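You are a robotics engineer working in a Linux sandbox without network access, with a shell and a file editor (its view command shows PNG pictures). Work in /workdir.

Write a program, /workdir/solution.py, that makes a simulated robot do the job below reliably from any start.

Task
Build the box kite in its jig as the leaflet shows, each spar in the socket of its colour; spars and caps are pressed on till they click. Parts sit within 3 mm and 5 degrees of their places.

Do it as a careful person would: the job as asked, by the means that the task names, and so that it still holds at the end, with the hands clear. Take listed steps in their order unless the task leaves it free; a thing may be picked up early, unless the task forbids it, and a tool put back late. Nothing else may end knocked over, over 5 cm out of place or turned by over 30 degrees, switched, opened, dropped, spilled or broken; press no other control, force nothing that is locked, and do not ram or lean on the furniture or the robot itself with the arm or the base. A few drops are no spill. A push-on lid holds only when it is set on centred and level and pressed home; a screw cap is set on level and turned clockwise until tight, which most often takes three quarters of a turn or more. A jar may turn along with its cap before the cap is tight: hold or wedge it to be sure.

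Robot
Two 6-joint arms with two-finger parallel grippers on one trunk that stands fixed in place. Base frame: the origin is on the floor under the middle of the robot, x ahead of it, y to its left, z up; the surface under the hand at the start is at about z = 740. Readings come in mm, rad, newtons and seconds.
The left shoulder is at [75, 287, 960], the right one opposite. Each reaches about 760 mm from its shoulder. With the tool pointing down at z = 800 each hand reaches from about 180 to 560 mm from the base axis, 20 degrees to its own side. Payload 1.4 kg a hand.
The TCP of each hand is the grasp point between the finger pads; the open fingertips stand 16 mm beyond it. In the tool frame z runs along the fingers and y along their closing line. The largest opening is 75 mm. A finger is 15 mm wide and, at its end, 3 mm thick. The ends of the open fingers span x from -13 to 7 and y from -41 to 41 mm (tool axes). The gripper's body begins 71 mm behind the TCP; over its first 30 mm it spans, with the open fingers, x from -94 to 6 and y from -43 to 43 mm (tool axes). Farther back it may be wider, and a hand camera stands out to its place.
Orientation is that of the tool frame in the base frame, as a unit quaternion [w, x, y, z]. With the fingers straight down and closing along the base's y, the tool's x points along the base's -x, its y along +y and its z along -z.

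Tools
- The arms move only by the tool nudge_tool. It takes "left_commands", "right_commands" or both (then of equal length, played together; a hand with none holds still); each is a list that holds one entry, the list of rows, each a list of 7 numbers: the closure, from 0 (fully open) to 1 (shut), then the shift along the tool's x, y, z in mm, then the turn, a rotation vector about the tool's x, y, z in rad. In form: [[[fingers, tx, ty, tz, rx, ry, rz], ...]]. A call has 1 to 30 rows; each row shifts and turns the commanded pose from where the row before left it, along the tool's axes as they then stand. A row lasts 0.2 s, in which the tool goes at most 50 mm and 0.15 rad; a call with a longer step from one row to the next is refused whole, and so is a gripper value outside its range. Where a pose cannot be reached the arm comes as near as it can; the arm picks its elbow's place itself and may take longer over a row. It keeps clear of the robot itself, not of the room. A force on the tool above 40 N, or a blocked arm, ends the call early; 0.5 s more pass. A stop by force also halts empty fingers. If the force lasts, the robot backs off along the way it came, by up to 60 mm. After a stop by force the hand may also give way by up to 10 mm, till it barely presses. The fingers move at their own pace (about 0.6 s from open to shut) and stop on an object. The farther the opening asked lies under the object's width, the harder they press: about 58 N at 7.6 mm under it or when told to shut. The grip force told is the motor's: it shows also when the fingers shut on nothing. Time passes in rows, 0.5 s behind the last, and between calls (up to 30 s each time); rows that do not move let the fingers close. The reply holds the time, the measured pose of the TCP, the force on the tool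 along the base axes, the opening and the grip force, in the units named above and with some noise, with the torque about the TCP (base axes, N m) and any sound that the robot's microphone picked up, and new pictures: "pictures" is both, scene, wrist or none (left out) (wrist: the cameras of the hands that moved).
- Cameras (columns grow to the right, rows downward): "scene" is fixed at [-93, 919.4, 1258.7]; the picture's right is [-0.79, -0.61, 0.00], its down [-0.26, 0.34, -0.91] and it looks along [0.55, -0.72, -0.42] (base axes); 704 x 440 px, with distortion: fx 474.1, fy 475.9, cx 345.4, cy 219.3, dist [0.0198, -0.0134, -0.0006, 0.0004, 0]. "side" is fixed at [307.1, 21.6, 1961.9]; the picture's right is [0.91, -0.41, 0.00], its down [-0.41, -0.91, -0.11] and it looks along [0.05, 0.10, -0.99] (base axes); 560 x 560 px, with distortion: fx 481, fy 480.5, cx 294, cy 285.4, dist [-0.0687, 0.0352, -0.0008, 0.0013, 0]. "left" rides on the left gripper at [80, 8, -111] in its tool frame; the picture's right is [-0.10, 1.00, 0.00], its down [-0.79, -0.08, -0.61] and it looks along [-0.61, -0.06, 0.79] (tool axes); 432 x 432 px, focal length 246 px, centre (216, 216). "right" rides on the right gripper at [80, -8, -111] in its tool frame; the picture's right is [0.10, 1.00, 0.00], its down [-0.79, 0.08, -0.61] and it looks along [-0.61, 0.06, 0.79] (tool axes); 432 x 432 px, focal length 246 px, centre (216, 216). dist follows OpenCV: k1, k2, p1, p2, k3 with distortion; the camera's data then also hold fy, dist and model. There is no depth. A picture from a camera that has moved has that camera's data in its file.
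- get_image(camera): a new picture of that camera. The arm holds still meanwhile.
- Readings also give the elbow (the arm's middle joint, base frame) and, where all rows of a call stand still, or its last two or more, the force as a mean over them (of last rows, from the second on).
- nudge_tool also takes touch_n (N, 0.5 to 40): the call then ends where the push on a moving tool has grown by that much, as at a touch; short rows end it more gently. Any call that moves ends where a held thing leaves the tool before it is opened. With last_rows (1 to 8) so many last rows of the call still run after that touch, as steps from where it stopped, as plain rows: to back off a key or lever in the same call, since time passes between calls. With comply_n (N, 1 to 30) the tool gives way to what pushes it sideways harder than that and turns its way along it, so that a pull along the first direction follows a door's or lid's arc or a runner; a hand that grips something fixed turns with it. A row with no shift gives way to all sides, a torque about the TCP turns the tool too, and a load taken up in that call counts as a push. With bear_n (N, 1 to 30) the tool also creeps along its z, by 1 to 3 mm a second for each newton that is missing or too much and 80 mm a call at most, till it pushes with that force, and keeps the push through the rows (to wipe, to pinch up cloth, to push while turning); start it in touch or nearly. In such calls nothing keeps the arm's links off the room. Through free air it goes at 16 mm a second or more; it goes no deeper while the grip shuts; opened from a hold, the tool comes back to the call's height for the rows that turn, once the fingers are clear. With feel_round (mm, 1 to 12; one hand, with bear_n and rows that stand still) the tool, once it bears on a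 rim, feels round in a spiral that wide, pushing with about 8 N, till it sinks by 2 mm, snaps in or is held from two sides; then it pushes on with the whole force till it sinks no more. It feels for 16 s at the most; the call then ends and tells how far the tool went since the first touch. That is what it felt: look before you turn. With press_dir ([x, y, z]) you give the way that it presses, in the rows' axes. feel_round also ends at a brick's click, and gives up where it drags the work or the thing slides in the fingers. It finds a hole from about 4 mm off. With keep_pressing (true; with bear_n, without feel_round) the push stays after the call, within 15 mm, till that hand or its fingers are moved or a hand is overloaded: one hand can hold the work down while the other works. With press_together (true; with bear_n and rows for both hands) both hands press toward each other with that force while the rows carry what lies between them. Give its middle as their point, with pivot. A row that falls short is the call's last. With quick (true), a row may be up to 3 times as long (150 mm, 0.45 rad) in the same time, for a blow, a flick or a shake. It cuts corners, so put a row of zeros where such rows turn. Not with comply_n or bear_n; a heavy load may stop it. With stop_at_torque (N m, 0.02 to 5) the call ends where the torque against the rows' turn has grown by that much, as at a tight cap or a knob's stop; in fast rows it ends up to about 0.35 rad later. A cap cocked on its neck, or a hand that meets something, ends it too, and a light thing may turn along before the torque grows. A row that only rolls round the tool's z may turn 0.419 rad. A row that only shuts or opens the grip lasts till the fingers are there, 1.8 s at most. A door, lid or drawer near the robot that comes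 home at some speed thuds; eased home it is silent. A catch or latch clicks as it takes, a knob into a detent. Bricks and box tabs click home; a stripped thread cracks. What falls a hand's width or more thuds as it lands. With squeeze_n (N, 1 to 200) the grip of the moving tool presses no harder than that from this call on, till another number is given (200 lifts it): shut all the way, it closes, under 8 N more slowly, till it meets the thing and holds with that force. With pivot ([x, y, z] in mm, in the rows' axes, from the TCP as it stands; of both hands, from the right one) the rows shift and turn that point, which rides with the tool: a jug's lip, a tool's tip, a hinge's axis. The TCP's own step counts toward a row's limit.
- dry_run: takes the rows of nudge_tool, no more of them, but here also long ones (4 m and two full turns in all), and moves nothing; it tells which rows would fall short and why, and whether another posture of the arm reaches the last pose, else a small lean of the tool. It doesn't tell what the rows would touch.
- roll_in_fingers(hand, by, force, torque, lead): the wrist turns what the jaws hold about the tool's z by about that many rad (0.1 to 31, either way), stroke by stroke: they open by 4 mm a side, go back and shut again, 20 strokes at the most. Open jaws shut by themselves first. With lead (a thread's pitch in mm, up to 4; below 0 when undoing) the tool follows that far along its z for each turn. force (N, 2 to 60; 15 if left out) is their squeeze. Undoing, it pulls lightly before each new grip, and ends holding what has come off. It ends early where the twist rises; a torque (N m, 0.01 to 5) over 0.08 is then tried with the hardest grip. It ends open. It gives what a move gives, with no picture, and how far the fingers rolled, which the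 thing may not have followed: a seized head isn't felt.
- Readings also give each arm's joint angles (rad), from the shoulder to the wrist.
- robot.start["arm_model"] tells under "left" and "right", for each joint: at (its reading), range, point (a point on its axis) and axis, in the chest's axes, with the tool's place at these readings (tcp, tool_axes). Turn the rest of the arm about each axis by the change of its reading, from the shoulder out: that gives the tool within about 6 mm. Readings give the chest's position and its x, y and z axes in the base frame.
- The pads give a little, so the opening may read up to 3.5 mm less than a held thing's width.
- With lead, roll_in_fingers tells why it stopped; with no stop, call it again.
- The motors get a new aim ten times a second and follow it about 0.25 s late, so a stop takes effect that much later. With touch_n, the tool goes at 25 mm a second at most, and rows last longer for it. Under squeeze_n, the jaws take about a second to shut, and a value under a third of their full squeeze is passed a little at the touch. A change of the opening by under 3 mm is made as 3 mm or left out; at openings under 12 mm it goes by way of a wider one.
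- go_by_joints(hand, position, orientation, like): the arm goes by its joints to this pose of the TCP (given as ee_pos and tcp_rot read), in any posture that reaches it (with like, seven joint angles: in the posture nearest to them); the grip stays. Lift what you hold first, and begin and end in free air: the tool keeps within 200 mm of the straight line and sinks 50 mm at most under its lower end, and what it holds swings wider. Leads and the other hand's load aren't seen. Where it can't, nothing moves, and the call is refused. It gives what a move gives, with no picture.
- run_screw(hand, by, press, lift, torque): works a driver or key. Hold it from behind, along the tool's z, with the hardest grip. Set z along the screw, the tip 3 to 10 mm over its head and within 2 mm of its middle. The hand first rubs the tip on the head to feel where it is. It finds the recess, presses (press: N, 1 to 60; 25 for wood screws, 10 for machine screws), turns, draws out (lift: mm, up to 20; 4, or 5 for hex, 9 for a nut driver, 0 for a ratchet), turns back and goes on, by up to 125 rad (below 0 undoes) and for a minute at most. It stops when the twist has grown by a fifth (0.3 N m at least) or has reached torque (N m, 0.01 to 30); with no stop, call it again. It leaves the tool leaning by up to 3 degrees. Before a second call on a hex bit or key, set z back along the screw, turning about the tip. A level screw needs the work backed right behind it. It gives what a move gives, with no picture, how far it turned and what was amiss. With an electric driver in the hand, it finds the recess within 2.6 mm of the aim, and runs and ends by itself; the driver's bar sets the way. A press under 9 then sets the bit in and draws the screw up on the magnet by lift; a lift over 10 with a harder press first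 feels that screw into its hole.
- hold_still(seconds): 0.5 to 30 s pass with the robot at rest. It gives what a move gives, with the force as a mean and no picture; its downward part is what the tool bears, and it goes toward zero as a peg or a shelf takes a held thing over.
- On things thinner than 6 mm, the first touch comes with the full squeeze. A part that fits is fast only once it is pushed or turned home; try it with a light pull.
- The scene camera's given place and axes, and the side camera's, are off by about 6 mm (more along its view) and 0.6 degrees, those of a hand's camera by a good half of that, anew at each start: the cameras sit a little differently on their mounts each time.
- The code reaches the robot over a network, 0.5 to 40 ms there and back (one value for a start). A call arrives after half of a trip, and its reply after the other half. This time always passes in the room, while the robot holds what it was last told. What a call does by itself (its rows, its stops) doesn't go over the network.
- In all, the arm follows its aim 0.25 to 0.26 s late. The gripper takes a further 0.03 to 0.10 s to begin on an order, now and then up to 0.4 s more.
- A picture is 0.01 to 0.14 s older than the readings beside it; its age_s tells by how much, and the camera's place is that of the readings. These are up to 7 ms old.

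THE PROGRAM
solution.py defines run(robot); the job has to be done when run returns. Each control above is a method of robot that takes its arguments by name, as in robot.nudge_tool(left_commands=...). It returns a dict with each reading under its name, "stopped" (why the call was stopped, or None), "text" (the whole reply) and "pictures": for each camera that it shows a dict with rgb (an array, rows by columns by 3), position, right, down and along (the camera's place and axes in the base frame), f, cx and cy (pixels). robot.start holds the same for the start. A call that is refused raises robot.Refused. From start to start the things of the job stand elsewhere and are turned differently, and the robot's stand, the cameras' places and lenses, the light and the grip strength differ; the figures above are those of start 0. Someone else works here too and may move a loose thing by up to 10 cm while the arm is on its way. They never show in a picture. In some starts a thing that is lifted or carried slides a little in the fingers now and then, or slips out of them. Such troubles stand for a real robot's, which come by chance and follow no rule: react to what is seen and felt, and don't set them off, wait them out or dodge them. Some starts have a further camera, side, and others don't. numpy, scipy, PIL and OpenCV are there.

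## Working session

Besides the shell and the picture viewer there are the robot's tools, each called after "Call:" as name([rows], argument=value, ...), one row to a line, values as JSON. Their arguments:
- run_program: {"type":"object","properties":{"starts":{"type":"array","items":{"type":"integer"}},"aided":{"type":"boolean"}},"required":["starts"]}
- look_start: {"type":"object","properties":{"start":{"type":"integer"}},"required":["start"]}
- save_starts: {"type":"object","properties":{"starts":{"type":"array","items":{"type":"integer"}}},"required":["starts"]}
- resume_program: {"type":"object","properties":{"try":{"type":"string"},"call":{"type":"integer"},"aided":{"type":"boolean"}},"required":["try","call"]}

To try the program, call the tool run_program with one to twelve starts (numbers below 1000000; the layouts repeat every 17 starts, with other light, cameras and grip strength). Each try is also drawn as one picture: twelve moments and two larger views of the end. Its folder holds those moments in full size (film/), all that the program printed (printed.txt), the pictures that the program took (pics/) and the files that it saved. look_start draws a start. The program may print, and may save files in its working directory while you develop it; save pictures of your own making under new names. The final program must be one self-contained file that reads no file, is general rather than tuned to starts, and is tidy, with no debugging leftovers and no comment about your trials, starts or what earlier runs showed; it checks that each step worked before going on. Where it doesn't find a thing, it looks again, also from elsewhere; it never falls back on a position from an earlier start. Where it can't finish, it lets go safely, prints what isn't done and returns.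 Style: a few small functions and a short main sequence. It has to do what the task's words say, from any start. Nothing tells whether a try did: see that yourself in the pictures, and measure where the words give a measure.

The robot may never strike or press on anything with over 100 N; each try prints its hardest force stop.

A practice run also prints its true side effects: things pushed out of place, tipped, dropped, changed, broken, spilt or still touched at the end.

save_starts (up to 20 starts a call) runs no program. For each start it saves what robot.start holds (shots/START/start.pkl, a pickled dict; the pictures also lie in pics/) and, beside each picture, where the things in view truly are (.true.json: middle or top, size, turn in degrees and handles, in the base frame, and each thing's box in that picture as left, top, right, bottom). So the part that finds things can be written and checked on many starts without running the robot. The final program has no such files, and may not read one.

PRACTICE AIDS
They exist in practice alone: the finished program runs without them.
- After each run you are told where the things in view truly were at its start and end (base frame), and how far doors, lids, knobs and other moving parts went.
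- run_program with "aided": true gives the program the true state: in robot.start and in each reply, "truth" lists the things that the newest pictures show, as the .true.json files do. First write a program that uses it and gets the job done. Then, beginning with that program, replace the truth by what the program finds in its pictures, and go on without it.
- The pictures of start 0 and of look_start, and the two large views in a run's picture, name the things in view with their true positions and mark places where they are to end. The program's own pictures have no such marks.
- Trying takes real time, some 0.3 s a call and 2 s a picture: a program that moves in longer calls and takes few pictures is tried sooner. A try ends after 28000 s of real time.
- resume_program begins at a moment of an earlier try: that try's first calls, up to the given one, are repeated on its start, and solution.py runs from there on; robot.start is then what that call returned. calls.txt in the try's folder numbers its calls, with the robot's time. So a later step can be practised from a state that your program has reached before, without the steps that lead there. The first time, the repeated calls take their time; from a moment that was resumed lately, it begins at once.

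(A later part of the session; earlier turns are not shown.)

```bash
cd /workdir; cat src/65_calibrate.py src/70_find.py
```

```text
# ---------------------------------------------------------------- learning the arms' errors

# for the left hand: its bearing from the shoulder, its heading, how far out it is, its lean
SURVEY = [(0.7, 0.3, 230, -0.2), (0.4, 0.1, 330, 0.2), (0.2, 1.0, 260, -0.1), (0, 0, 200, -0.15),
          (-0.1, -0.6, 330, 0.15), (-0.5, 0.3, 340, 0.2), (-0.7, -0.7, 240, -0.2), (-1.1, -0.4, 300, -0.2),
          (-0.8, -0.2, 400, 0.3), (-0.7, -1.2, 370, 0.1)]


def survey(bench):
    """Pictures of the whole table, taken from high above its near edge."""
    views = []
    for arm in bench.arms:
        bench.park(bench.other(arm))
        arm.opening = OPEN
        for bearing, heading, out, lean in SURVEY:
            sign = SIDES[arm.side]
            tool = (arm.base @ turn('z', sign * bearing) @ shift(out, 0, 90)
                    @ turn('z', sign * (heading - bearing)) @ turn('y', np.pi - lean))
            joints = np.clip(arm.reach(tool)[0], JOINT_LOW + 0.1, JOINT_HIGH - 0.1)
            if bench.clearance(arm, joints[None], OPEN, bench.scene()).min() > MARGIN:
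                views.append(bench.look(arm, joints))
    return views


def calibrate_camera(arm, views):
    """Finds the camera's colour cast and its place on the hand from how it sees the grey fingers."""
    view = copy.copy(next(view for view in views if view.arm is arm))
    view.rgb = np.uint8(np.percentile([each.rgb for each in views if each.arm is arm], 60, axis=0))
    view.lab = cv2.cvtColor(np.float32(view.rgb) / 255, cv2.COLOR_RGB2Lab)
    column, row = view.project(apply(view.tool, (-10, 0, -85)))[0].astype(int)
    grey = view.rgb[row - 30:row + 30, column - 60:column + 60].mean((0, 1))
    arm.cast = grey / grey.mean()
    view.refresh()
    view.robot = []
    fingers = Thing('fingers', [Solid((solid.corners + (0, OPEN / 2, 0)) * (1, sign, 1), 'black')
                                for solid in FINGER.solids for sign in (1, -1)] + PALM.solids, view.tool)
    fit([(fingers, view.camera, (2, 2, 5, 0.004, 0.004, 0.004))], [view], [], reach=24, slack=0.01)
    arm.mount = inv(fingers.pose) @ view.camera
    arm.mount_guess = arm.mount, np.linalg.cholesky(fingers.doubt + np.diag([0.04] * 3 + [1e-6] * 3))


def sight_jig(bench, view, off):
    """The jig, which may be off by so much, as one view alone shows it; or None."""
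    view.refresh()
    guesses = ([bench.jig.pose] if bench.jig.pose is not None else
               Evidence([view]).guesses(bench.jig, shift(z=SOCKET_Z) @ turn('z', np.arange(0, 6.28, 0.08)), 1, 6))
    for guess in guesses:
        jig = bench.jig.at(guess)
        fit([(jig, guess, np.repeat((off, off / 200), 3))], [view], bench.scene([bench.jig]), reach=off, slack=0.1)
        sockets = apply(jig.pose, [(x, y, 2) for x, y in CORNERS.values()])
        if jig.support > 0.5 and view.sees(sockets, bench.scene([bench.jig])).sum() >= 3:
            weights = inv(np.linalg.cholesky(jig.doubt + np.diag([0.06] * 3 + [4e-6] * 3)))
            return view, inv(view.camera) @ jig.pose, weights
    return None


def calibrate_arms(bench, views, off):
    """Finds the errors of both arms, and the jig's pose, with which all views of the jig agree best."""
    sightings = [sighting for sighting in (sight_jig(bench, view, off) for view in views) if sighting]
    if {view.arm for view, _, _ in sightings} != set(bench.arms):
        raise Trouble('the jig is not seen by both hands')
    first = np.median([as_step(view.camera @ seen) for view, seen, _ in sightings], 0) * (1, 1, 0, 0, 0, 1)
    data = [list(map(np.array, zip(*[(*view.stances[arm][:2], seen, weights)
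                                     for view, seen, weights in sightings if view.arm is arm]))) for arm in bench.arms]

    def misfit(values):
        bench.jig.pose = shift(z=SOCKET_Z) @ from_step(first + values[:6] * (50, 50, 0.01, 0.001, 0.001, 0.3))
        errors = [values]
        for arm, own, (readings, plays, seen, weights) in zip(bench.arms, values[7:].reshape(2, 4, 6), data):
            arm.offsets = own[0] * (0.008, 0.01, 0.01, 0.06, 0.03, 0.06)
            arm.base = (shift((WRIST + HAND[2]) * arm.offsets[3], 0, 10 * values[6]) @ arm.given_base
                        @ from_step(own[1] * (4, 3, 3, 0.003, 0.015, 0)))
            arm.sag = SAG * (1 + 0.5 * own[2])
            arm.mount = arm.mount_guess[0] @ from_step(arm.mount_guess[1] @ own[3])
            jigs = link_poses(arm.base, arm.true_joints(readings, plays))[-1] @ arm.mount @ seen
            errors.append(np.einsum('nij,nj->ni', weights, as_step(inv(bench.jig.pose) @ jigs)).ravel())
        return np.concatenate(errors)

    left = misfit(least_squares(misfit, np.zeros(55), loss='soft_l1', f_scale=2, max_nfev=40).x)
    print('cal', [len(d[0]) for d in data], len(views), 'rms', np.sqrt((left[55:]**2).mean()).round(2), np.abs(left).max().round(1), as_step(bench.jig.pose).round(3), [np.degrees(arm.offsets).round(2) for arm in bench.arms])  # dev
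    for view in views:
        view.refresh()


def close_views(bench, arm, count):
    """Pictures of the jig from postures that differ as much as they can."""
    bench.park(bench.other(arm))
    joints, _ = bench.viewpoints(arm, place(bench.jig.pose), (230, 400), roll=1.5)
    chosen = [arm.joints]
    for _ in range(count):
        chosen.append(joints[np.min([travel_length(joints, each) for each in chosen], 0).argmax()])
    views, chosen = [], chosen[1:]
    while chosen:
        views.append(bench.look(arm, chosen.pop(travel_length(np.array(chosen), arm.joints).argmin())))
    return views
# ---------------------------------------------------------------- finding things

def resting_poses(part):
    """The ways in which a part may stand or lie on the table, over the origin."""
    def lying(count, tilt=np.pi / 2):
        return (shift(z=TABLE_Z + part.high[0] + 1) @ turn('z', np.linspace(0, 2 * np.pi, count, endpoint=False))
                @ turn('y', tilt) @ shift(z=-part.height / 2))

    if part.kind in ('cell', 'cross'):
        return [shift(z=TABLE_Z) @ turn('z', np.linspace(0, np.pi / 2, 24, endpoint=False))]
    if part.kind == 'cap':
        return [lying(1, np.radians([90, 123]))]
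    return [shift(z=[TABLE_Z + 8]), lying({'spar': 150, 'tube': 30}[part.kind])]


def nearest_views(bench, part, views, count):
    points = apply(part.pose, [point for point, _, _ in part.probes()])
    worth = [view.sees(points, bench.scene([part])).mean() / norm(place(view.camera) - part.middle) for view in views]
    return [views[k] for k in np.argsort(worth)[::-1][:count] if worth[k] > 0]


def refine(bench, part, views, off=4.0):
    """Fits a resting part, which may be off by so much, to the views."""
    tilt, yaw = {'spar': (0.04, 0.04), 'tube': (0.04, 0.1), 'cap': (0.15, 0.4)}.get(part.kind, (0.002, 0.06))
    part.support = 0.0
    if views:
        fit([(part, shift(*part.middle), (off, off, 1.3, tilt, tilt, yaw))], views, bench.scene(), reach=3 + off)


def orient_cap(bench, cap, views):
    """Fits a cap whose place is roughly known, whichever way it lies or stands."""
    middle, tries = cap.middle, []
    for yaw, tilt in [(yaw, 1.8) for yaw in np.arange(6) * np.pi / 3] + [(0, 0), (0, np.pi)]:
        cap.pose = shift(*middle) @ turn('z', yaw) @ turn('y', tilt) @ shift(z=-cap.height / 2)
        refine(bench, cap, views, 3.0)
        tries.append((cap.support, cap.pose))
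    cap.support, cap.pose = max(tries, key=lambda each: each[0])


def find(bench, parts, evidence):
    """Gives poses to as many of these like parts, where they have none, as the evidence shows."""
    scout, found = copy.copy(parts[0]), []
    passable = ['rack', 'board'] + ['clutter'] * (scout.kind in ('cell', 'cross'))
    solid = bench.scene([TABLE] + [bench.furniture.get(name) for name in passable])
    for rests in resting_poses(scout):
        guesses = evidence.guesses(scout, rests, 40, 6 if scout.kind == 'spar' else 3)
        for pose in [pose for pose in guesses if bench.part_clearance(scout, pose[None], solid)[0] > -3][:len(parts) + 3]:
            scout.pose = pose
            views = nearest_views(bench, scout, evidence.views, 6)
            (orient_cap if scout.kind == 'cap' else refine)(bench, scout, views)
            found.append((scout.support * len(views) / (len(views) + 0.5), scout.pose, scout.middle))
    print('  find', scout.name, [(round(float(s), 2), m.round().astype(int).tolist()) for s, _, m in sorted(found, key=lambda each: -each[0])[:len(parts) + 2]])  # dev
    for support, pose, middle in sorted(found, key=lambda each: -each[0]):
        missing = [part for part in parts if part.pose is None]
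        new = all(part.pose is None or norm(part.middle - middle) > 12 for part in parts)
        if missing and new and support > (0.62 if scout.kind == 'tube' else 0.5):
            missing[0].pose = pose


def find_holder(bench, name, solids, parts, views):
    """Adds the stand in which these parts stand in a row to the furniture."""
    feet = np.array([place(part.pose)[:2] for part in parts if part.pose is not None and part.pose[2, 2] > 0.9])
    if len(feet) > 1:
        along = np.linalg.svd(feet - feet.mean(0))[2][0]
        tries = [Thing(name, solids, shift(*feet.mean(0), TABLE_Z) @ turn('z', yaw - np.arctan2(*along)))
                 for yaw in (0, np.pi)]
        for holder in tries:
            fit([(holder, holder.pose, (4, 4, 0.5, 0.001, 0.001, 0.05))], views, bench.scene([bench.furniture.get(name)]))
        bench.furniture[name] = max(tries, key=lambda holder: holder.support)


def find_loose_parts(bench, views, kinds=tuple(KINDS)):
    """Looks in the views for all parts of these kinds whose pose isn't known."""
    evidence = Evidence(views, [part for part in bench.parts if part.seat is not None])
    for name in dict.fromkeys(part.name for part in bench.parts if part.kind in kinds and part.pose is None):
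        find(bench, [part for part in bench.parts if part.name == name and part.seat is None], evidence)


def take_stock(bench, views):
    """Finds the parts, their stands and whatever else is on the table."""
    find_loose_parts(bench, views, ('spar', 'cell', 'cross', 'tube'))
    for name, solids, kind in (('rack', rack_solids(), 'spar'), ('board', board_solids(), 'tube')):
        find_holder(bench, name, solids, [part for part in bench.parts if part.kind == kind], views)
    bench.furniture['clutter'] = Clutter(views, bench.scene([TABLE]))
    find_loose_parts(bench, views)
```

```bash
cd /workdir; cat src/75_planning.py
```

```text
# ---------------------------------------------------------------- choosing how to hold a part

SPAR_TOP = HEIGHTS['spar'] - SOCKET_DEPTH
OPENINGS = {'spar': 30.0, 'cell': 24.0, 'tube': 34.0, 'cross': 30.0, 'cap': 38.0}
LIFTS = {'spar': 62.0, 'cell': 30.0, 'tube': 30.0, 'cross': 30.0, 'cap': 25.0}
HOVER, THREADED, STAND_OFF = 35.0, 20.0, 45.0
# the point on the part (x, y, z), the hand's heading and lean there, how far that point lies beyond the TCP
GRIPS = {
    'spar': (0, 0, (246, 220, 190, 150), 0, np.radians(range(20, 121, 10)), (4, 10)),
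    'cell': (65, (-25, 0, 25), 60, (-np.pi / 2, np.pi / 2), np.radians(range(-20, 61, 10)), 4),
    'tube': (0, 0, 50, 0, np.radians(range(0, 121, 10)), 8),
    'cross': ((30, 45), 0, 8, (0, np.pi), np.radians(range(-20, 46, 5)), 9),
    'cap': (0, 0, 11, 0, np.radians(range(0, 131, 10)), 9)}
Plan = collections.namedtuple('Plan', 'cost arm part hold seat')


def grips(part):
    """The tool's poses, in the part's frame, with which the part can be put on."""
    x, y, z, heading, lean, depth = grid(*GRIPS[part.kind])
    return (turn('z', np.pi / 4 * (part.kind == 'cross')) @ shift(x, y, z) @ turn('z', heading)
            @ turn('y', np.pi - lean) @ shift(z=-depth))


def symmetries(part):
    """The turns that leave a part as it is."""
    return turn('z', QUARTERS if part.kind in ('cell', 'cross') else np.radians(range(0, 360, 10)))


def run_in(part, seat):
    """How far a part goes from its first touch to its seat."""
    return SOCKET_DEPTH if part.kind == 'spar' else SPAR_TOP - seat[2, 3]


def awkwardness(bench, arm, stages, gap, things):
    """How near each of many moves comes to joint limits and things; infinite if it can't be made.

    The stages are arrays of tool poses, one for each stage of the moves.
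    """
    joints, room = arm.reach(np.array(stages))
    costs = (np.clip(1 - room / 0.25, 0, 1)**2 + 3 * np.maximum(BENT - joints[..., 2], 0)).max(0)
    costs[room.min(0) < 0.02] = np.inf
    for stage in joints:
        left = np.isfinite(costs)
        if left.any():
            gaps = bench.clearance(arm, stage[left], gap, things)
            costs[left] += np.where(gaps.min(0) > -0.5, (np.clip(1 - gaps / 15, 0, 1)**2).sum(0), np.inf)
    return costs


def pick_costs(bench, arm, part, tools, things):
    """The cost of coming to each of the tool poses with open fingers and of lifting the part from there."""
    stages = [tools, tools @ shift(z=-STAND_OFF / 2), tools @ shift(z=-STAND_OFF)]
    others = [thing for thing in things if thing is not part]
    return (awkwardness(bench, arm, stages, OPENINGS[part.kind], things)
            + awkwardness(bench, arm, [shift(z=LIFTS[part.kind]) @ tools], OPENINGS[part.kind], others))


def place_costs(bench, arm, part, seat, holds):
    """For each symmetry and hold, the cost of putting a part on, and how far over its seat it is let go."""
    tools = bench.jig.pose @ seat @ symmetries(part)[:, None] @ holds
    gap, things, way = OPENINGS[part.kind], bench.scene([part]), run_in(part, seat)
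    entering = awkwardness(bench, arm, [shift(z=way + HOVER) @ tools, shift(z=way) @ tools], gap, things)
    entering += np.arccos(-tools[..., 2, 2].clip(-1, 1)) * (part.kind in ('spar', 'cap'))
    best, slides = np.full(entering.shape, np.inf), np.zeros(entering.shape)
    for slide in [*np.arange(way - THREADED, 10, -15), 0]:
        going, costs = np.isfinite(entering), entering + slide / 30
        lowered = shift(z=slide) @ tools[going]
        costs[going] += awkwardness(bench, arm, [lowered, lowered @ shift(z=-STAND_OFF)], gap, things)
        entering[np.isinf(costs)] = np.inf
        best, slides = np.minimum(best, costs), np.where(costs < best, slide, slides)
    return best, slides


def free_seats(bench, part, height):
    """The places at this height over the sockets where a part may still go."""
    spots = ([CORNERS[part.colour]] if part.kind == 'spar' else CORNERS.values() if part.kind in ('tube', 'cap')
             else [(0, 0)])
    taken = [tuple(place(each.seat)) for each in bench.parts if each.seat is not None]
    return [shift(x, y, height) for x, y in spots if (x, y, height) not in taken]


def cheapest(plans):
    return min((plan for plan in plans if np.isfinite(plan.cost)), key=lambda plan: plan.cost, default=None)


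def best_plan(bench, parts, height):
    """The least awkward way to take one of the parts straight to a seat, or None."""
    plans = []
    for arm, part in itertools.product(bench.arms, parts):
        holds = symmetries(part)[:, None] @ grips(part)
        picks = pick_costs(bench, arm, part, part.pose @ holds, bench.scene())
        usable = np.flatnonzero(np.isfinite(picks.min(0)))
        holds, picks = holds[picks.argmin(0)[usable], usable], picks.min(0)[usable]
        for seat in free_seats(bench, part, height) if len(usable) else []:
            costs = picks + place_costs(bench, arm, part, seat, holds)[0].min(0)
            costs -= norm(place(bench.jig.pose @ seat)[:2]) / 100             # far seats first
            plans.append(Plan(costs.min(), arm, part, holds[costs.argmin()], seat))
    return cheapest(plans)


def any_pick(bench, parts, things):
    """The least awkward way to pick up one of the parts, if only to lay it elsewhere, or None."""
    plans = []
    for arm, part in itertools.product(bench.arms, parts):
        holds = grips(part)
        if part.kind not in ('cell', 'cross'):
            lean, roll = grid(np.radians(range(0, 360, 10)), np.radians(range(-60, 91, 30)) if part.kind == 'cap' else 0)
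            holds = shift(z=part.height / 2) @ turn('y', lean) @ turn('z', roll) @ shift(z=-10)
        holds = np.concatenate(symmetries(part)[:, None] @ holds)
        costs = pick_costs(bench, arm, part, part.pose @ holds, things)
        skew, slant = holds[:, 2, 1]**2, (part.pose @ holds)[:, 2, :2]**2
        costs += skew * (6.5 - 6 * skew) + slant @ (1, 8)
        plans.append(Plan(costs.min(), arm, part, holds[costs.argmin()], None))
    return cheapest(plans)


def better_place(bench, arm, things):
    """A pose on the table for the held part, from which it can be taken from above and stood up."""
    part, (x, y, yaw) = arm.load, bench.random.uniform((270, -450, 0), (560, 550, 2 * np.pi), (6000, 3)).T
    rests = np.concatenate(resting_poses(part)[-1][:2, None] @ symmetries(part))
    rest = rests[((rests @ inv(arm.grip))[:, 2, 2] - 0.3 * rests[:, 2, 2]).argmin()]
    spots = shift(x, y) @ turn('z', yaw)
    spots = spots[bench.part_clearance(part, spots @ rest, [thing for thing in things if thing is not TABLE]) > 25]
    costs = pick_costs(bench, arm, part, spots @ shift(z=3) @ rest @ inv(arm.grip), things)
    spots, costs = spots[np.isfinite(costs)], costs[np.isfinite(costs)]
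    if not len(spots):
        raise NoWay('there is no place to lay the %s' % part.name)
    tools = spots @ shift(z=TABLE_Z + 20) @ turn('y', np.pi - 0.8 * min(rest[2, 2], 0))
    again = [pick_costs(bench, each, part, tools @ turn('z', roll), things) + 3 * abs(roll) + (each.side == 'left')
             for each in bench.arms for roll in (0, -1.2, 1.2)]
    costs += np.minimum(np.min(again, 0), 10)
    print('  better', len(spots), costs.min().round(2), np.min(again, 0)[costs.argmin()].round(2))  # dev
    return spots[costs.argmin()] @ rest
```

```bash
cd /workdir; cat src/80_handling.py src/90_main.py; cat dev/tail.py
```

```text
# ---------------------------------------------------------------- handling a part

HARDEST_PRESS = 27                                             # N
EMPTY = 0.6                                                    # shut fingers that stand closer hold nothing


def approach(bench, arm, part, hold):
    """Brings the hand before a part and makes sure, from two sides, that it is still there."""
    bench.park(bench.other(arm))
    arm.opening, tool = OPENINGS[part.kind], part.pose @ hold @ shift(z=-STAND_OFF)
    views = bench.observe(arm, place(part.pose @ hold), 1, (200, 400), [part], [place(tool @ arm.mount)])
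    views.append(bench.look(arm, arm.reach(tool)[0]))
    p0 = part.pose  # dev
    refine(bench, part, views, 10.0)
    print('  relook', (place(part.pose @ hold) - place(p0 @ hold)).round(1), st(inv(p0) @ part.pose)[3:], round(part.support, 2), part.sighted, end=' ')  # dev
    if part.kind == 'cap':
        pose, support = part.pose, part.support
        orient_cap(bench, part, views)
        if part.support > max(support, 0.5) and part.pose[:3, 2] @ pose[:3, 2] < 0.9:
            raise Trouble('the cap lies otherwise than it seemed')
        part.pose = pose
    fit([(part, shift(*part.middle), (0.7, 0.7, 0.7, 0.003, 0.003, 0.003))], views[-1:], bench.scene(), 4, 0.3)
    print((place(part.pose @ hold) - place(p0 @ hold)).round(1), round(part.support, 2), part.sighted)  # dev
    if part.support < 0.45:
        part.lose()
        raise Trouble('the %s is no longer in its place' % part.name)


def pick(bench, arm, part, hold):
    """Grips a part and lifts it."""
    approach(bench, arm, part, hold)
    for back in (20, 0):
        arm.move(part.pose @ hold @ shift(z=-back), 2.5)
    print('  at', st(inv(arm.tool) @ part.pose @ hold), end=' ')  # dev
    arm.fingers(0)
    print('gap', arm.gap, st(inv(arm.tool) @ part.pose @ hold), end=' ')  # dev
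    in_hand = inv(arm.tool) @ part.pose
    arm.load, arm.grip = part, shift(y=-(in_hand @ hold)[1, 3]) @ in_hand
    arm.move(shift(z=LIFTS[part.kind]) @ arm.tool, 4)
    print('lifted', arm.gap)  # dev
    if arm.gap < EMPTY:
        raise Trouble('the %s is not in the hand' % part.name)


def sight_load(bench, arm, entry):
    """Measures, with both cameras, how the part sits in the hand.  Gives the jig's pose as seen beside it, or None."""
    part, other = arm.load, bench.other(arm)
    views = [bench.look(arm)]
    other.opening = OPEN
    views += bench.observe(other, place(bench.jig.pose @ entry) + (0, 0, 9), 2, (200, 460), [part], [place(views[0].camera)])
    built = [bench.jig] + [each for each in bench.parts if each.seat is not None]
    solids = [Solid(apply(inv(bench.jig.pose) @ each.pose, solid.corners), solid.material)
              for each in built for solid in each.solids]
    near = Thing('kite', [solid for solid in solids if abs(solid.middle[2] - entry[2, 3]) < 75], bench.jig.pose)
    scene = bench.scene(built) + [near] + [Thing('kite', [solid], near.pose) for solid in solids if solid not in near.solids]
    g0 = arm.grip  # dev
    fit([(part, arm.tool, (3, 1.5, 3, 0.015, 0.04, 0.015)), (near, near.pose @ entry, (2, 2, 1, 0.003, 0.003, 0.008))],
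        views, scene, reach=10, slack=1.0)
    print('  sight', len(views), 'grip', st(inv(arm.tool) @ part.pose @ inv(g0)), round(part.support, 2), part.sighted, 'kite', st(inv(bench.jig.pose @ entry) @ near.pose @ entry), round(near.support, 2), near.sighted, 'rel', st(inv(near.pose @ entry) @ part.pose), 'true', true_rel(bench, part, entry))  # dev
    if len(views) < 3 or min(part.support, near.support) < 0.4:
        return None
    arm.grip = inv(arm.tool) @ part.pose
    return near.pose


def push(arm, force):
    """Pushes down, ever harder, till something clicks or the force is reached.  Tells which, and how low it got."""
    for now in [*range(3, force, 3), force]:
        text = arm.follow([arm.aim] * 4, np.outer(np.linspace(max(now - 3, 0), now, 5)[1:], (0, 0, -1)))
        clicked, off = 'snap' in text or 'click' in text, place(arm.tool) - place(link_poses(arm.base, arm.aim)[-1])
        if clicked or norm(off[:2]) > 12:
            break
    print('  push', now, clicked, off.round(1), arm.reply[arm.side + '_wrist_force'], arm.gap)  # dev
    arm.follow([arm.aim] * (now // 2 + 2), np.outer(eased(now, 0, now // 2 + 2), (0, 0, -1)))
    return clicked, off[2]


def thread(bench, arm, entry, depth):
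    """Lines the held part up over the place where it enters, and lowers it in by so much."""
    ends = [(x, y, 0) for x, y in CORNERS.values()] if arm.load.kind in ('cell', 'cross') else (0, 0, 0)
    bench.travel(arm, arm.reach(shift(z=HOVER) @ bench.jig.pose @ entry @ inv(arm.grip))[0])
    for _ in range(4):
        arm.move(shift(z=18) @ bench.jig.pose @ entry @ inv(arm.grip), 4)
        jig = sight_load(bench, arm, entry)
        if jig is None:
            continue
        tool = jig @ entry @ inv(arm.grip)
        arm.home_in(shift(z=3) @ tool, apply(arm.grip, ends))
        arm.follow(arm.line(shift(z=-depth) @ tool, 1.5))
        print('  in', (place(arm.tool) - place(tool)).round(1))  # dev
        if arm.tool[2, 3] - tool[2, 3] < -depth / 2 or push(arm, 4)[1] < depth / 2 - 2:
            bench.park(bench.other(arm))
            return tool
    raise Trouble('the %s does not go on' % arm.load.name)


def put_on(bench, arm, seat):
    """Takes the held part to its seat, presses it home if it is of a kind that clicks, and lets go."""
    part, way = arm.load, run_in(arm.load, seat)
    costs, slides = place_costs(bench, arm, part, seat, inv(arm.grip)[None])
    turned, slide = symmetries(part)[costs.argmin()], slides.ravel()[costs.argmin()]
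    tool = thread(bench, arm, shift(z=way) @ seat @ turned, min(way, THREADED))
    if way > THREADED:
        arm.follow(arm.line(shift(z=slide - way) @ tool, 5))
        print('  down', slide, (place(arm.tool) - place(shift(z=slide - way) @ tool)).round(1))  # dev
    elif not push(arm, HARDEST_PRESS)[0]:
        raise Trouble('the %s does not click' % part.name)
    arm.fingers(OPENINGS[part.kind])
    arm.load, part.seat, part.pose = None, seat, bench.jig.pose @ seat
    arm.move(shift(z=slide - way) @ tool @ shift(z=-STAND_OFF), 5)


def confirm(bench, arm, part):
    """Looks whether a part sits in its seat."""
    for eye in (arm, bench.other(arm), arm):
        bench.park(bench.other(eye))
        eye.opening, seen = OPEN, part.at(part.pose)
        views = bench.observe(eye, part.middle, 2, (220, 450), [part])
        if views:
            fit([(seen, shift(*part.middle), (1.5, 1.5, 3, 0.005, 0.005, 0.01))], views, bench.scene([part]), reach=6)
            print('  confirm', len(views), (seen.middle - part.middle).round(1), round(seen.support, 2), seen.sighted, true_rel(bench, part, 0))  # dev
            if seen.support > 0.4 and norm(seen.middle - part.middle) < 4:
                return
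    part.lose()
    raise Trouble('the %s is not seen in its seat' % part.name)


def inspect(bench, arm, part):
    """Looks closely at how a part has come to lie."""
    bench.park(bench.other(arm))
    arm.opening = OPEN
    views = bench.observe(arm, part.middle, 3, (190, 320), [part])
    part.lose()
    find_loose_parts(bench, views, [part.kind])
    if part.pose is not None: print('  inspect', len(views), part.middle.round(1), np.degrees([np.arccos(part.pose[2, 2]), np.arctan2(part.pose[1, 2], part.pose[0, 2])]).round(), true_rel(bench, part, 0))  # dev


def lay_down(bench, arm, things):
    """Lays the held part on the table."""
    part = arm.load
    tool = better_place(bench, arm, things) @ inv(arm.grip)
    bench.travel(arm, arm.reach(shift(z=LIFTS[part.kind]) @ tool)[0])
    arm.move(shift(z=-1) @ tool, 2.5)
    arm.load, part.pose = None, arm.tool @ arm.grip
    arm.fingers(OPENINGS[part.kind])
    arm.move(tool @ shift(z=-STAND_OFF), 5)
    inspect(bench, arm, part)
# ---------------------------------------------------------------- the job

# the leaflet's steps: which parts, and how high over the sockets' mouths they sit
STEPS = [('spar', -SOCKET_DEPTH), ('red cell', 0.0), ('tube', 75.0), ('yellow cell', 135.0), ('cross', 210.0),
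         ('cap', 227.5)]


def get_ready(bench):
    """Learns the arms' errors and finds everything on the table."""
    for arm in bench.arms:
        arm.rest()
    wide = survey(bench)
    for arm in bench.arms:
        calibrate_camera(arm, wide)
    for off in (10, 5):
        calibrate_arms(bench, wide, off)
    take_stock(bench, wide)
    views = wide + [view for arm in bench.arms[::-1] for view in close_views(bench, arm, 8)]
    for off in (6, 3):
        calibrate_arms(bench, views, off)
    for part in bench.parts:
        if part.pose is not None:
            refine(bench, part, nearest_views(bench, part, views, 8))
    take_stock(bench, wide)
    mark('cal2', views)  # dev


def search(bench, missing):
    """Looks over the table anew, and from new places, most of all where the missing parts were last seen."""
    views = survey(bench)
    for arm in bench.arms[::-1]:
        bench.park(bench.other(arm))
        for part in missing:
            x, y = part.last_seen[:2] if part.last_seen is not None else bench.random.uniform((250, -400), (700, 500))
            views += bench.observe(arm, np.array([x, y, TABLE_Z + 20]), 3, (250, 500), bench.parts + [bench.jig])
    for part in bench.parts:
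        if part.seat is None:
            part.lose()
    take_stock(bench, views)
    for part in bench.parts:
        part.just_lost = False


def move_closer(bench, plan, things):
    pick(bench, plan.arm, plan.part, plan.hold)
    lay_down(bench, plan.arm, [thing for thing in things if thing is not plan.part])


def clear_the_way(bench):
    """Lays aside a cap that the finished kite would bar from the hands.  Tells whether there was none."""
    kite = [Thing('kite', [block((-73, 73), (-73, 73), (0, 250))], bench.jig.pose)]
    for cap in [part for part in bench.parts if part.kind == 'cap' and part.pose is not None]:
        later = any_pick(bench, [cap], bench.scene([part for part in bench.parts if part.kind != 'cap']) + kite)
        now = any_pick(bench, [cap], bench.scene())
        print('  clear', cap.middle.round(), now and round(now.cost, 1), later and round(later.cost, 1))  # dev
        if now and (not later or later.cost > now.cost + 2):
            move_closer(bench, now, bench.scene() + kite)
            return False
    return True


def build_in(bench, name, height):
    """Does the next thing towards one of the leaflet's steps.  Tells whether the step is done."""
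    parts = [part for part in bench.parts if name in part.name and part.seat is None]
    known = [part for part in parts if part.pose is not None]
    if not parts:
        return True
    if any(part.just_lost and part.pose is None for part in parts):
        search(bench, [part for part in parts if part.pose is None])
    elif plan := best_plan(bench, known, height):
        print(plan.part.name, plan.arm.side, round(plan.cost, 2), plan.part.middle.round(), place(plan.seat), place(plan.hold).round(), np.degrees(np.arccos(-plan.hold[2, 2])).round())  # dev
        pick(bench, plan.arm, plan.part, plan.hold)
        put_on(bench, plan.arm, plan.seat)
        confirm(bench, plan.arm, plan.part)
    elif plan := any_pick(bench, known, bench.scene()):
        print('relocate', plan.part.name, plan.arm.side, round(plan.cost, 2), plan.part.middle.round())  # dev
        move_closer(bench, plan, bench.scene())
    else:
        DEV['searches'] = DEV.get('searches', 0) + 1; assert DEV['searches'] < 2  # dev
        search(bench, parts)
    mark('%s %d' % (name, len(DEV['marks'])))  # dev
    return False


def free_hands(bench):
    """Lays down what a hand still holds after some trouble."""
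    for arm in bench.arms:
        if arm.load and arm.gap > EMPTY:
            bench.park(bench.other(arm))
            lay_down(bench, arm, bench.scene([arm.load]))
        elif arm.load:
            arm.load.pose = arm.tool @ arm.grip
            arm.load.lose()
            arm.load = None


def persist(bench, step, *details):
    """Goes on with a step, through troubles, till it is done."""
    for _ in range(14):
        try:
            free_hands(bench)
            if step(bench, *details):
                return
        except Trouble as trouble:
            print('trouble:', trouble)
    raise Trouble('too many tries have failed')


def run(robot):
    bench = Bench(robot)
    get_ready(bench)
    persist(bench, clear_the_way)
    for step in STEPS:
        persist(bench, build_in, *step)
    for arm in bench.arms:
        bench.park(arm)


# ======== DEV TAIL
import pickle, time, sys, traceback, os
np.set_printoptions(precision=2, suppress=True, linewidth=200)
DEV = dict(calls=[], fits=[], rgbs=[], marks={}, base=0)
class Spy:
    def __init__(s, robot): s._r = robot; s.start = robot.start; s.Refused = robot.Refused
    def __getattr__(s, name):
        def call(**kw):
            r = getattr(s._r, name)(**kw)
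            DEV['calls'].append((name, kw, {k: v for k, v in r.items() if k != 'pictures'}))
            if 'truth' in r and r.get('pictures'): DEV['truth'] = r['truth']
            extra = [l for l in r['text'].split('\n') if not l.startswith(('t:', 'left_', 'right_', 'chest', 'left joints', 'right joints', 'stops so'))]
            if extra and name != 'get_image': print('  [%d]' % (DEV['base'] + len(DEV['calls'])), ' | '.join(extra)[:300])
            return r
        return call
def rec_view(v):
    if not hasattr(v, 'id') or DEV['rgbs'][v.id] is not v.rgb: v.id = len(DEV['rgbs']); DEV['rgbs'].append(v.rgb)
    return dict(id=v.id, side=v.arm.side, stances={a.side: s for a, s in v.stances.items()})
ARM_KEYS = 'base mount offsets sag friction cast trim play drag aim opening grip command reading gap mount_guess'.split()
def rec_bench(b):
    return dict(arms=[dict({k: getattr(a, k, None) for k in ARM_KEYS}, load=b.parts.index(a.load) if a.load else None) for a in b.arms], jig=b.jig.pose,
                parts=[{k: v for k, v in vars(p).items() if k not in ('solids', 'skin', 'low', 'high', 'height')} for p in b.parts],
                furniture={k: t.heights if k == 'clutter' else (t.name, [(s.corners, s.material) for s in t.solids], t.pose) for k, t in b.furniture.items()}, call=DEV['base'] + len(DEV['calls']))
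def load_bench(b, d):
    for a, x in zip(b.arms, d['arms']):
        vars(a).update(x); a.load = None if x['load'] is None else b.parts[x['load']]
    b.jig.pose = d['jig']
    for p, x in zip(b.parts, d['parts']): vars(p).update(x)
    b.furniture = {}
    for k, x in d['furniture'].items():
        if k == 'clutter': b.furniture[k] = Clutter.__new__(Clutter); b.furniture[k].heights = x
        else: b.furniture[k] = Thing(x[0], [Solid(*s) for s in x[1]], x[2])
def mark(name, views=()):
    DEV['marks'][name] = dict(bench=rec_bench(DEV['bench']), views=[rec_view(v) for v in views])
    print('MARK', name, 'call', DEV['base'] + len(DEV['calls']), 'wall %.0f cpu %.0f' % (time.time() - DEV['t0'], time.process_time()))
_fit = fit
def fit(doubts, views, scene, reach=8.0, slack=0.7):
    who = sys._getframe(1).f_code.co_name; b = DEV['bench']
    def ident(t): return b.parts.index(t) if t in b.parts else t.name
    rec = dict(who=who, bench=rec_bench(b), views=[rec_view(v) for v in views], reach=reach, slack=slack, scene=[ident(t) for t in scene], doubts=[(ident(t), t.pose, f, s) for t, f, s in doubts])
    _fit(doubts, views, scene, reach, slack)
    rec['out'] = [(t.pose, t.support, t.sighted) for t, _, _ in doubts]; DEV['fits'].append(rec)
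_init = Bench.__init__
def _binit(s, robot): _init(s, robot); DEV['bench'] = s
Bench.__init__ = _binit
def resume(robot, run, name):
    d = pickle.load(open('/workdir/runs/%s/marks.pkl' % run, 'rb'))[name]['bench']
    if 'arm_model' not in robot.start: robot.start['arm_model'] = {s: dict(at=robot.start[s + '_joint angles']) for s in SIDES}
    b = Bench(robot); load_bench(b, d); DEV['base'] = d['call']; return b
def st(T): return (as_step(T)*[1,1,1,57.3,57.3,57.3]).round(1)
def tr(word): print([(t['name'][:6],t['centre'],t.get('tilt')) for t in DEV.get('truth',[]) if word in t['name']])
def true_rel(b, part, entry):
    T = [t for t in DEV.get('truth', []) if all(w in t['name'] for w in part.name.split()) and 'foot' not in t['name']]
    if T: t = min(T, key=lambda t: norm(part.middle - t['centre'])); return t['centre'], t['tilt'], t['yaw']
_run = run
def run(robot):
    DEV['t0'] = time.time(); DEV['truth0'] = robot.start.get('truth')
    try: _run(Spy(robot))
    except Exception: traceback.print_exc(file=sys.stdout)
    finally:
        mark('end'); DEV.pop('bench'); pickle.dump(DEV['marks'], open('marks.pkl', 'wb')); pickle.dump(DEV, open('dev.pkl', 'wb'))
```

```bash
cd /workdir; ls runs | tail -20; ls runs/028_start6; cat dev/tt.py; cat dev/vf.py; cat dev/lib.py; cat dev/x9.py
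```

```text
015_start7
016_start7
017_start0
017_start7
018_start0
019_start0
020_start0
021_start0
022_start0
023_start0
024_start0
025_start0
026_start0
027_start0
028_start1
028_start2
028_start3
028_start5
028_start6
028_start8
calls.txt
dev.pkl
film
film.png
marks.pkl
pics
printed.txt
solution.py
# tt.py run word : truth over time
from lib import *
D=load(sys.argv[1]);last={}
for i,(n,kw,r) in enumerate(D['calls']):
    T=[t for t in r.get('truth',[]) if sys.argv[2] in t['name']] if kw.get('pictures') else []
    new=[(t['name'][:8],*t['centre'],t['tilt'],t['yaw']) for t in T if not any(norm(np.subtract(t['centre'],k[1:4]))<float(sys.argv[3]) and abs(t['tilt']-k[4])<3 for k in last)]
    for k in new: last[k]=1
    if new: print(i+1+D['base'],r['t'],new)
# vf.py run who [indices] : sheet of fits
from lib import *
D=load(sys.argv[1]);F=[f for f in D['fits'] if f['who'] in sys.argv[2].split(',')]
idx=[int(i) for i in sys.argv[3].split(',')] if len(sys.argv)>3 else [];w=int(sys.argv[4]) if len(sys.argv)>4 else 432
if not idx: print([(i,f['bench']['call'],f['doubts'][0][0],round(float(f['out'][0][1]),2)) for i,f in enumerate(F)])
ims=[]
for i in idx:
    f=F[i];b,V=rebuild(D,f)
    def get(k): return b.parts[k] if isinstance(k,int) else next(t for t in [b.jig,TABLE,SHELF,*b.parts,*b.furniture.values()] if t.name==k)
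    T=[get(d[0]).at(o[0]) for d,o in zip(f['doubts'],f['out'])];sc=[t for t in b.scene() if t.name not in [x.name for x in T]]+T
    for v in V: ims.append(label(draw(v,T,scene=sc,size=600,crop=None if w==432 else (apply(T[0].pose,(0,0,min(30,T[0].high[2]/2)))[0],w)),'%d %s %.2f'%(i,v.arm.side,f['out'][0][1])))
if ims: sheet(ims[:9],'c1',min(3,len(ims)))
import glob,pickle,sys,time,json,os
for _f in sorted(glob.glob('/workdir/src/[0-8]*.py')): exec(compile(open(_f).read(),_f,'exec'))
np.set_printoptions(precision=2,suppress=True,linewidth=200)
class Fake:
    def __init__(s,start): s.start=start
def draw(view,things,z=2,scene=(),crop=None,flip=True,size=None):
    pts=[]
    for t in things:
        eye=place(view.camera);P=t.outline(eye)[0]
        if not len(P): continue
        P=P[~t.hides(eye,P,-.15)];ok=view.sees(P+1.5*unit(eye-P),[o for o in scene if o is not t and o.name!=t.name])
        pts+=[(u,o) for u,o in zip(view.project(P),ok)]
    x0,y0,w=0,0,432
    if crop is not None:
        c=view.project(crop[0])[0];w=crop[1];x0,y0=c[0]-w/2,c[1]-w/2
    if size: z=size/w
    n=int(round(w*z))
    im=cv2.warpAffine(view.rgb,np.array([[z,0,(.5-x0)*z-.5],[0,z,(.5-y0)*z-.5]]),(n,n),flags=cv2.INTER_CUBIC)
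    for u,o in pts:
        if abs(u).max()<3000: cv2.circle(im,tuple(int(round(v)) for v in (u-(x0,y0)+.5)*z-.5),0 if z<3 else 1,(0,255,255) if o else (255,0,255),-1)
    return im[::-1,::-1].copy() if flip else im
def sheet(ims,name,cols=4):
    ims=list(ims);ims+=[ims[0]*0]*(-len(ims)%cols)
    cv2.imwrite('/workdir/pics/'+name+'.png',np.vstack([np.hstack(ims[i:i+cols]) for i in range(0,len(ims),cols)])[...,::-1])
def marks(view,thing,scene,reach=2.0,slide=(0,0),least=.3):
    P,n,o,s=view.edges(thing,[t for t in scene if t is not thing],reach,slide)
    if not len(P): return P,n,np.zeros(0,int)
    w=s*np.exp(-.5*(o/reach)**2);i=w.argmax(1);r=np.arange(len(P));k=w[r,i]>least
    q=view.project(P)+o[r,i][:,None]*n;L=apply(inv(thing.pose),P)
    return P[k],q[k],np.array([abs(x.distance(L)) for x in thing.solids]).argmin(0)[k]
def hull_gap(uv,q):
    h=uv[cv2.convexHull(uv.astype(np.float32),returnPoints=False)[:,0]];e=np.roll(h,-1,0)-h;k=norm(e,axis=1)>1e-3;h,e=h[k],e[k];n=unit(e[:,::-1]*(1,-1));n*=np.sign(((h-h.mean(0))*n).sum(1))[:,None]
    return (q@n.T-(h*n).sum(1)).max(1)
def outline_gap(view,corners,pose,q,idx):
    r=np.zeros(len(q))
    for k in set(idx): r[idx==k]=hull_gap(view.project(apply(pose,corners[k])),q[idx==k])
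    return r
_t=open('/workdir/dev/tail.py').read()
exec(_t[_t.index('def load_bench'):_t.index('def mark(')])
START=pickle.load(open('/workdir/shots/0/start.pkl','rb'))
def load(run):
    return pickle.load(open(glob.glob('/workdir/runs/'+run+'/dev.pkl')[0],'rb'))
def rebuild(D,rec):
    b=Bench(Fake(START));load_bench(b,rec['bench']);V=[]
    for r in rec['views']:
        a=b.arms[r['side']=='right'];v=View(a,dict(rgb=D['rgbs'][r['id']],f=245.6,cx=216,cy=216),b.arms)
        v.stances={x:r['stances'][x.side] for x in b.arms};v.refresh();v.id=r['id'];V.append(v)
    return b,V
def label(im,t):
    im=np.ascontiguousarray(im);cv2.putText(im,str(t),(4,18),0,.55,(0,0,0),3);cv2.putText(im,str(t),(4,18),0,.55,(255,255,0),1);return im
def truth(s):
    out={}
    for f in glob.glob(f'/workdir/shots/{s%17}/pics/*.true.json'):
        for t in json.load(open(f))['things']: out[t['name'],tuple(t['centre'])]=t
    return list(out.values())
JIGS={0:(420,115),2:(420,65),4:(470,65),9:(420,15),7:(520,115),13:(470,65)}
def true_pose(t,kind):
    return shift(*t['centre'])@turn('z',np.radians(t['yaw']))@turn('y',np.radians(t['tilt'])*(kind=='cap'))@shift(z=-HEIGHTS[kind]/2)
def set_truth(b,st):
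    W=b.jig.pose@inv(shift(*JIGS[st%17],770));used=[]
    for t in truth(st):
        for p in b.parts:
            if p not in used and all(w in t['name'] for w in p.name.split()) and 'foot' not in t['name'] and ('end' in t['name'] or p.kind!='cap') and('spacer' in t['name'] or p.kind!='tube'):
                p.pose=W@true_pose(t,p.kind);p.true=t;used.append(p);break
def run(robot):
    bench=resume(robot,'024_start0','end')
    for p in bench.parts:
        if p.kind=='cap' and p.seat is not None: p.seat[2,3]=227.5;p.pose=bench.jig.pose@p.seat
    for a in bench.arms: a.rest()
    for step in STEPS: persist(bench, build_in, *step)
    for arm in bench.arms: bench.park(arm)
```

```bash
cd /workdir; cut -c1-260 runs/028_start6/printed.txt | head -70
```

```text
cal [6, 6] 20 rms 0.71 3.1 [517.28 117.41 770.     0.     0.     0.01] [array([ 0.12, -0.05,  0.12,  2.11,  0.14, -1.35]), array([-0.51,  0.1 , -0.55,  1.03,  3.28,  2.97])]
cal [6, 6] 20 rms 0.62 2.6 [517.2  117.48 770.     0.     0.     0.01] [array([ 0.11, -0.03,  0.11,  2.1 ,  0.13, -1.35]), array([-0.47,  0.06, -0.55,  0.98,  3.22,  2.95])]
  find red spar [(0.23, [379, 388, 874]), (0.19, [382, 262, 875]), (0.18, [397, 409, 745])]
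  find blue spar [(0.58, [633, -166, 876]), (0.09, [428, -598, 877]), (0.09, [442, 589, 746])]
  find green spar [(0.64, [653, -83, 876]), (0.18, [421, -403, 879]), (0.15, [419, -357, 878])]
  find yellow spar [(0.33, [669, 306, 874]), (0.28, [581, 467, 874]), (0.18, [575, 450, 877])]
  find red cell [(0.75, [450, 326, 778]), (0.09, [429, 304, 778]), (0.08, [468, 304, 777])]
  find yellow cell [(0.77, [631, 389, 778]), (0.18, [690, 372, 778]), (0.18, [618, 417, 776])]
  find cross [(0.83, [436, 507, 748]), (0.2, [365, 562, 748]), (0.1, [519, -230, 747])]
  find tube [(0.9, [468, -182, 780]), (0.89, [466, -52, 780]), (0.86, [466, -95, 780]), (0.86, [467, -139, 780]), (0.56, [578, -316, 779]), (0.29, [395, 456, 778])]
  find red spar [(0.21, [379, 388, 874]), (0.15, [404, 403, 745]), (0.1, [379, 354, 879])]
  find yellow spar [(0.3, [669, 305, 874]), (0.29, [701, 427, 744]), (0.25, [580, 465, 874])]
  find cap [(0.9, [522, -231, 750]), (0.9, [529, -142, 750]), (0.9, [331, 25, 751]), (0.86, [680, 172, 749]), (0.0, [358, 564, 749]), (0.0, [373, 435, 749])]
cal [13, 13] 36 rms 1.33 9.4 [517.8  118.33 770.     0.     0.     0.01] [array([ 0.24, -0.11,  0.06,  2.17,  0.13, -1.37]), array([-0.64,  0.1 , -0.16,  0.41,  3.37,  3.14])]
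cal [13, 13] 36 rms 0.84 2.9 [517.62 118.2  770.     0.     0.     0.01] [array([ 0.22, -0.12,  0.07,  2.18,  0.13, -1.37]), array([-0.64, -0.17, -0.  ,  0.33,  3.37,  3.13])]
  find red spar [(0.21, [378, 389, 874]), (0.14, [381, 263, 875]), (0.12, [420, 273, 745])]
  find yellow spar [(0.28, [581, 472, 875]), (0.26, [661, 310, 877]), (0.2, [574, 453, 877])]
  find red spar [(0.21, [378, 389, 874]), (0.14, [381, 263, 875]), (0.12, [420, 273, 745])]
  find yellow spar [(0.28, [581, 472, 875]), (0.26, [661, 310, 877]), (0.2, [574, 453, 877])]
MARK cal2 call 86 wall 304 cpu 76
  clear [ 523. -232.  749.] 1.2 1.0
  clear [ 529. -142.  749.] 0.8 0.8
  clear [331.  26. 750.] 0.6 0.6
  clear [680. 173. 749.] 2.0 4.5
  relook [ 0.8 -0.3  0.7] [-0.2 -0.7 -1.4] 0.92 64 [ 0.7 -0.3  0.7] 0.83 30
  at [-0.8 -0.4  2.1 -0.   0.1 -0.1] gap 14.6 [-0.6 -0.8  2.  -0.2  0.  -0.1] lifted 14.6
  better 343 1.32 0.43
  find cap [(0.8, [303, -116, 749]), (0.26, [214, -89, 747]), (0.21, [275, -5, 749]), (0.2, [185, -67, 749]), (0.2, [640, -459, 748]), (0.0, [526, -228, 749])]
  inspect 3 [ 303.  -115.5  749. ] [ 90. -88.] ([304.0, -117.0, 748.0], 90, -178.0)
  clear [ 523. -232.  749.] 1.2 1.0
  clear [ 529. -142.  749.] 0.8 0.8
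  clear [331.  26. 750.] 0.6 0.6
  clear [ 303. -116.  749.] 0.5 0.5
blue spar right -4.81 [ 635. -166.  876.] [ 65.   65.  -17.5] [ -9.  -2. 153.] 70.0
  relook [4.9 5.6 0.5] [-1.6  4.7 -0. ] 0.07 364 [4.8 5.7 0.4] 0.08 210
trouble: the blue spar is no longer in its place
  find red spar [(0.19, [308, 378, 874]), (0.18, [312, 252, 874]), (0.12, [424, 215, 746])]
  find blue spar [(0.47, [560, -243, 875]), (0.36, [573, -241, 878]), (0.08, [431, -601, 876])]
  find green spar [(0.49, [550, -158, 878]), (0.28, [541, -158, 875]), (0.17, [537, 434, 746])]
  find yellow spar [(0.26, [664, 310, 876]), (0.22, [547, 344, 874]), (0.18, [600, 458, 746])]
  find red cell [(0.75, [372, 315, 778]), (0.08, [352, 292, 778]), (0.07, [350, 338, 778])]
  find yellow cell [(0.77, [632, 390, 778]), (0.19, [616, 330, 776]), (0.14, [645, 369, 777])]
  find cross [(0.8, [435, 508, 748]), (0.2, [365, 563, 748]), (0.04, [253, -34, 748])]
  find tube [(0.89, [466, -140, 779]), (0.87, [467, -183, 779]), (0.84, [467, -95, 778]), (0.74, [467, -52, 779]), (0.41, [479, -649, 777]), (0.3, [459, 542, 777])]
  find red spar [(0.13, [302, 342, 876]), (0.11, [451, 253, 745]), (0.1, [317, 282, 877])]
  find blue spar [(0.08, [431, -601, 876]), (0.05, [610, 80, 745]), (0.04, [291, 607, 877])]
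  find green spar [(0.49, [550, -158, 878]), (0.04, [586, 431, 876]), (0.03, [569, 403, 876])]
  find yellow spar [(0.21, [663, 310, 876]), (0.2, [577, 454, 878]), (0.14, [654, 410, 745])]
  find cap [(0.84, [331, 25, 749]), (0.75, [508, -100, 749]), (0.63, [304, -116, 749]), (0.62, [484, -236, 750]), (0.0, [358, 564, 749]), (0.0, [376, 435, 749])]
MARK spar 1 call 187 wall 502 cpu 134
  find red spar [(0.2, [311, 252, 877]), (0.18, [441, 267, 744]), (0.12, [434, 250, 878])]
  find blue spar [(0.06, [429, -601, 877]), (0.05, [402, -568, 876]), (0.04, [291, 612, 877])]
  find green spar [(0.31, [480, 476, 748]), (0.23, [570, -158, 878]), (0.15, [539, 431, 747])]
  find yellow spar [(0.31, [580, 471, 874]), (0.2, [541, 342, 874]), (0.16, [558, 431, 878])]
  find red cell [(0.71, [373, 315, 778]), (0.22, [373, 286, 778]), (0.08, [353, 294, 778])]
  find yellow cell [(0.77, [632, 390, 778]), (0.17, [615, 328, 776]), (0.16, [565, 407, 779])]
  find cross [(0.84, [435, 508, 749]), (0.22, [365, 563, 749]), (0.05, [251, -36, 749])]
  find tube [(0.83, [466, -140, 779]), (0.81, [466, -51, 779]), (0.81, [467, -95, 779]), (0.74, [467, -183, 779]), (0.36, [480, -649, 776]), (0.24, [395, 458, 779])]
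  find red spar [(0.14, [302, 342, 876]), (0.08, [343, 246, 877]), (0.08, [432, 345, 877])]
  find blue spar [(0.06, [429, -601, 877]), (0.05, [402, -568, 876]), (0.04, [291, 612, 877])]
  find green spar [(0.23, [570, -158, 878]), (0.11, [544, 428, 746]), (0.1, [493, 479, 743])]
  find yellow spar [(0.3, [580, 471, 874]), (0.19, [542, 342, 874]), (0.17, [649, 412, 744])]
  find cap [(0.88, [332, 25, 750]), (0.86, [304, -116, 749]), (0.54, [508, -100, 749]), (0.25, [245, -146, 747]), (0.11, [232, 239, 748]), (0.1, [190, -23, 748])]
MARK spar 2 call 259 wall 618 cpu 162
Traceback (most recent call last):
  File "solution.py", line 1495, in run
    try: _run(Spy(robot))
         ~~~~^^^^^^^^^^^^
  File "solution.py", line 1433, in run
    persist(bench, build_in, *step)
```

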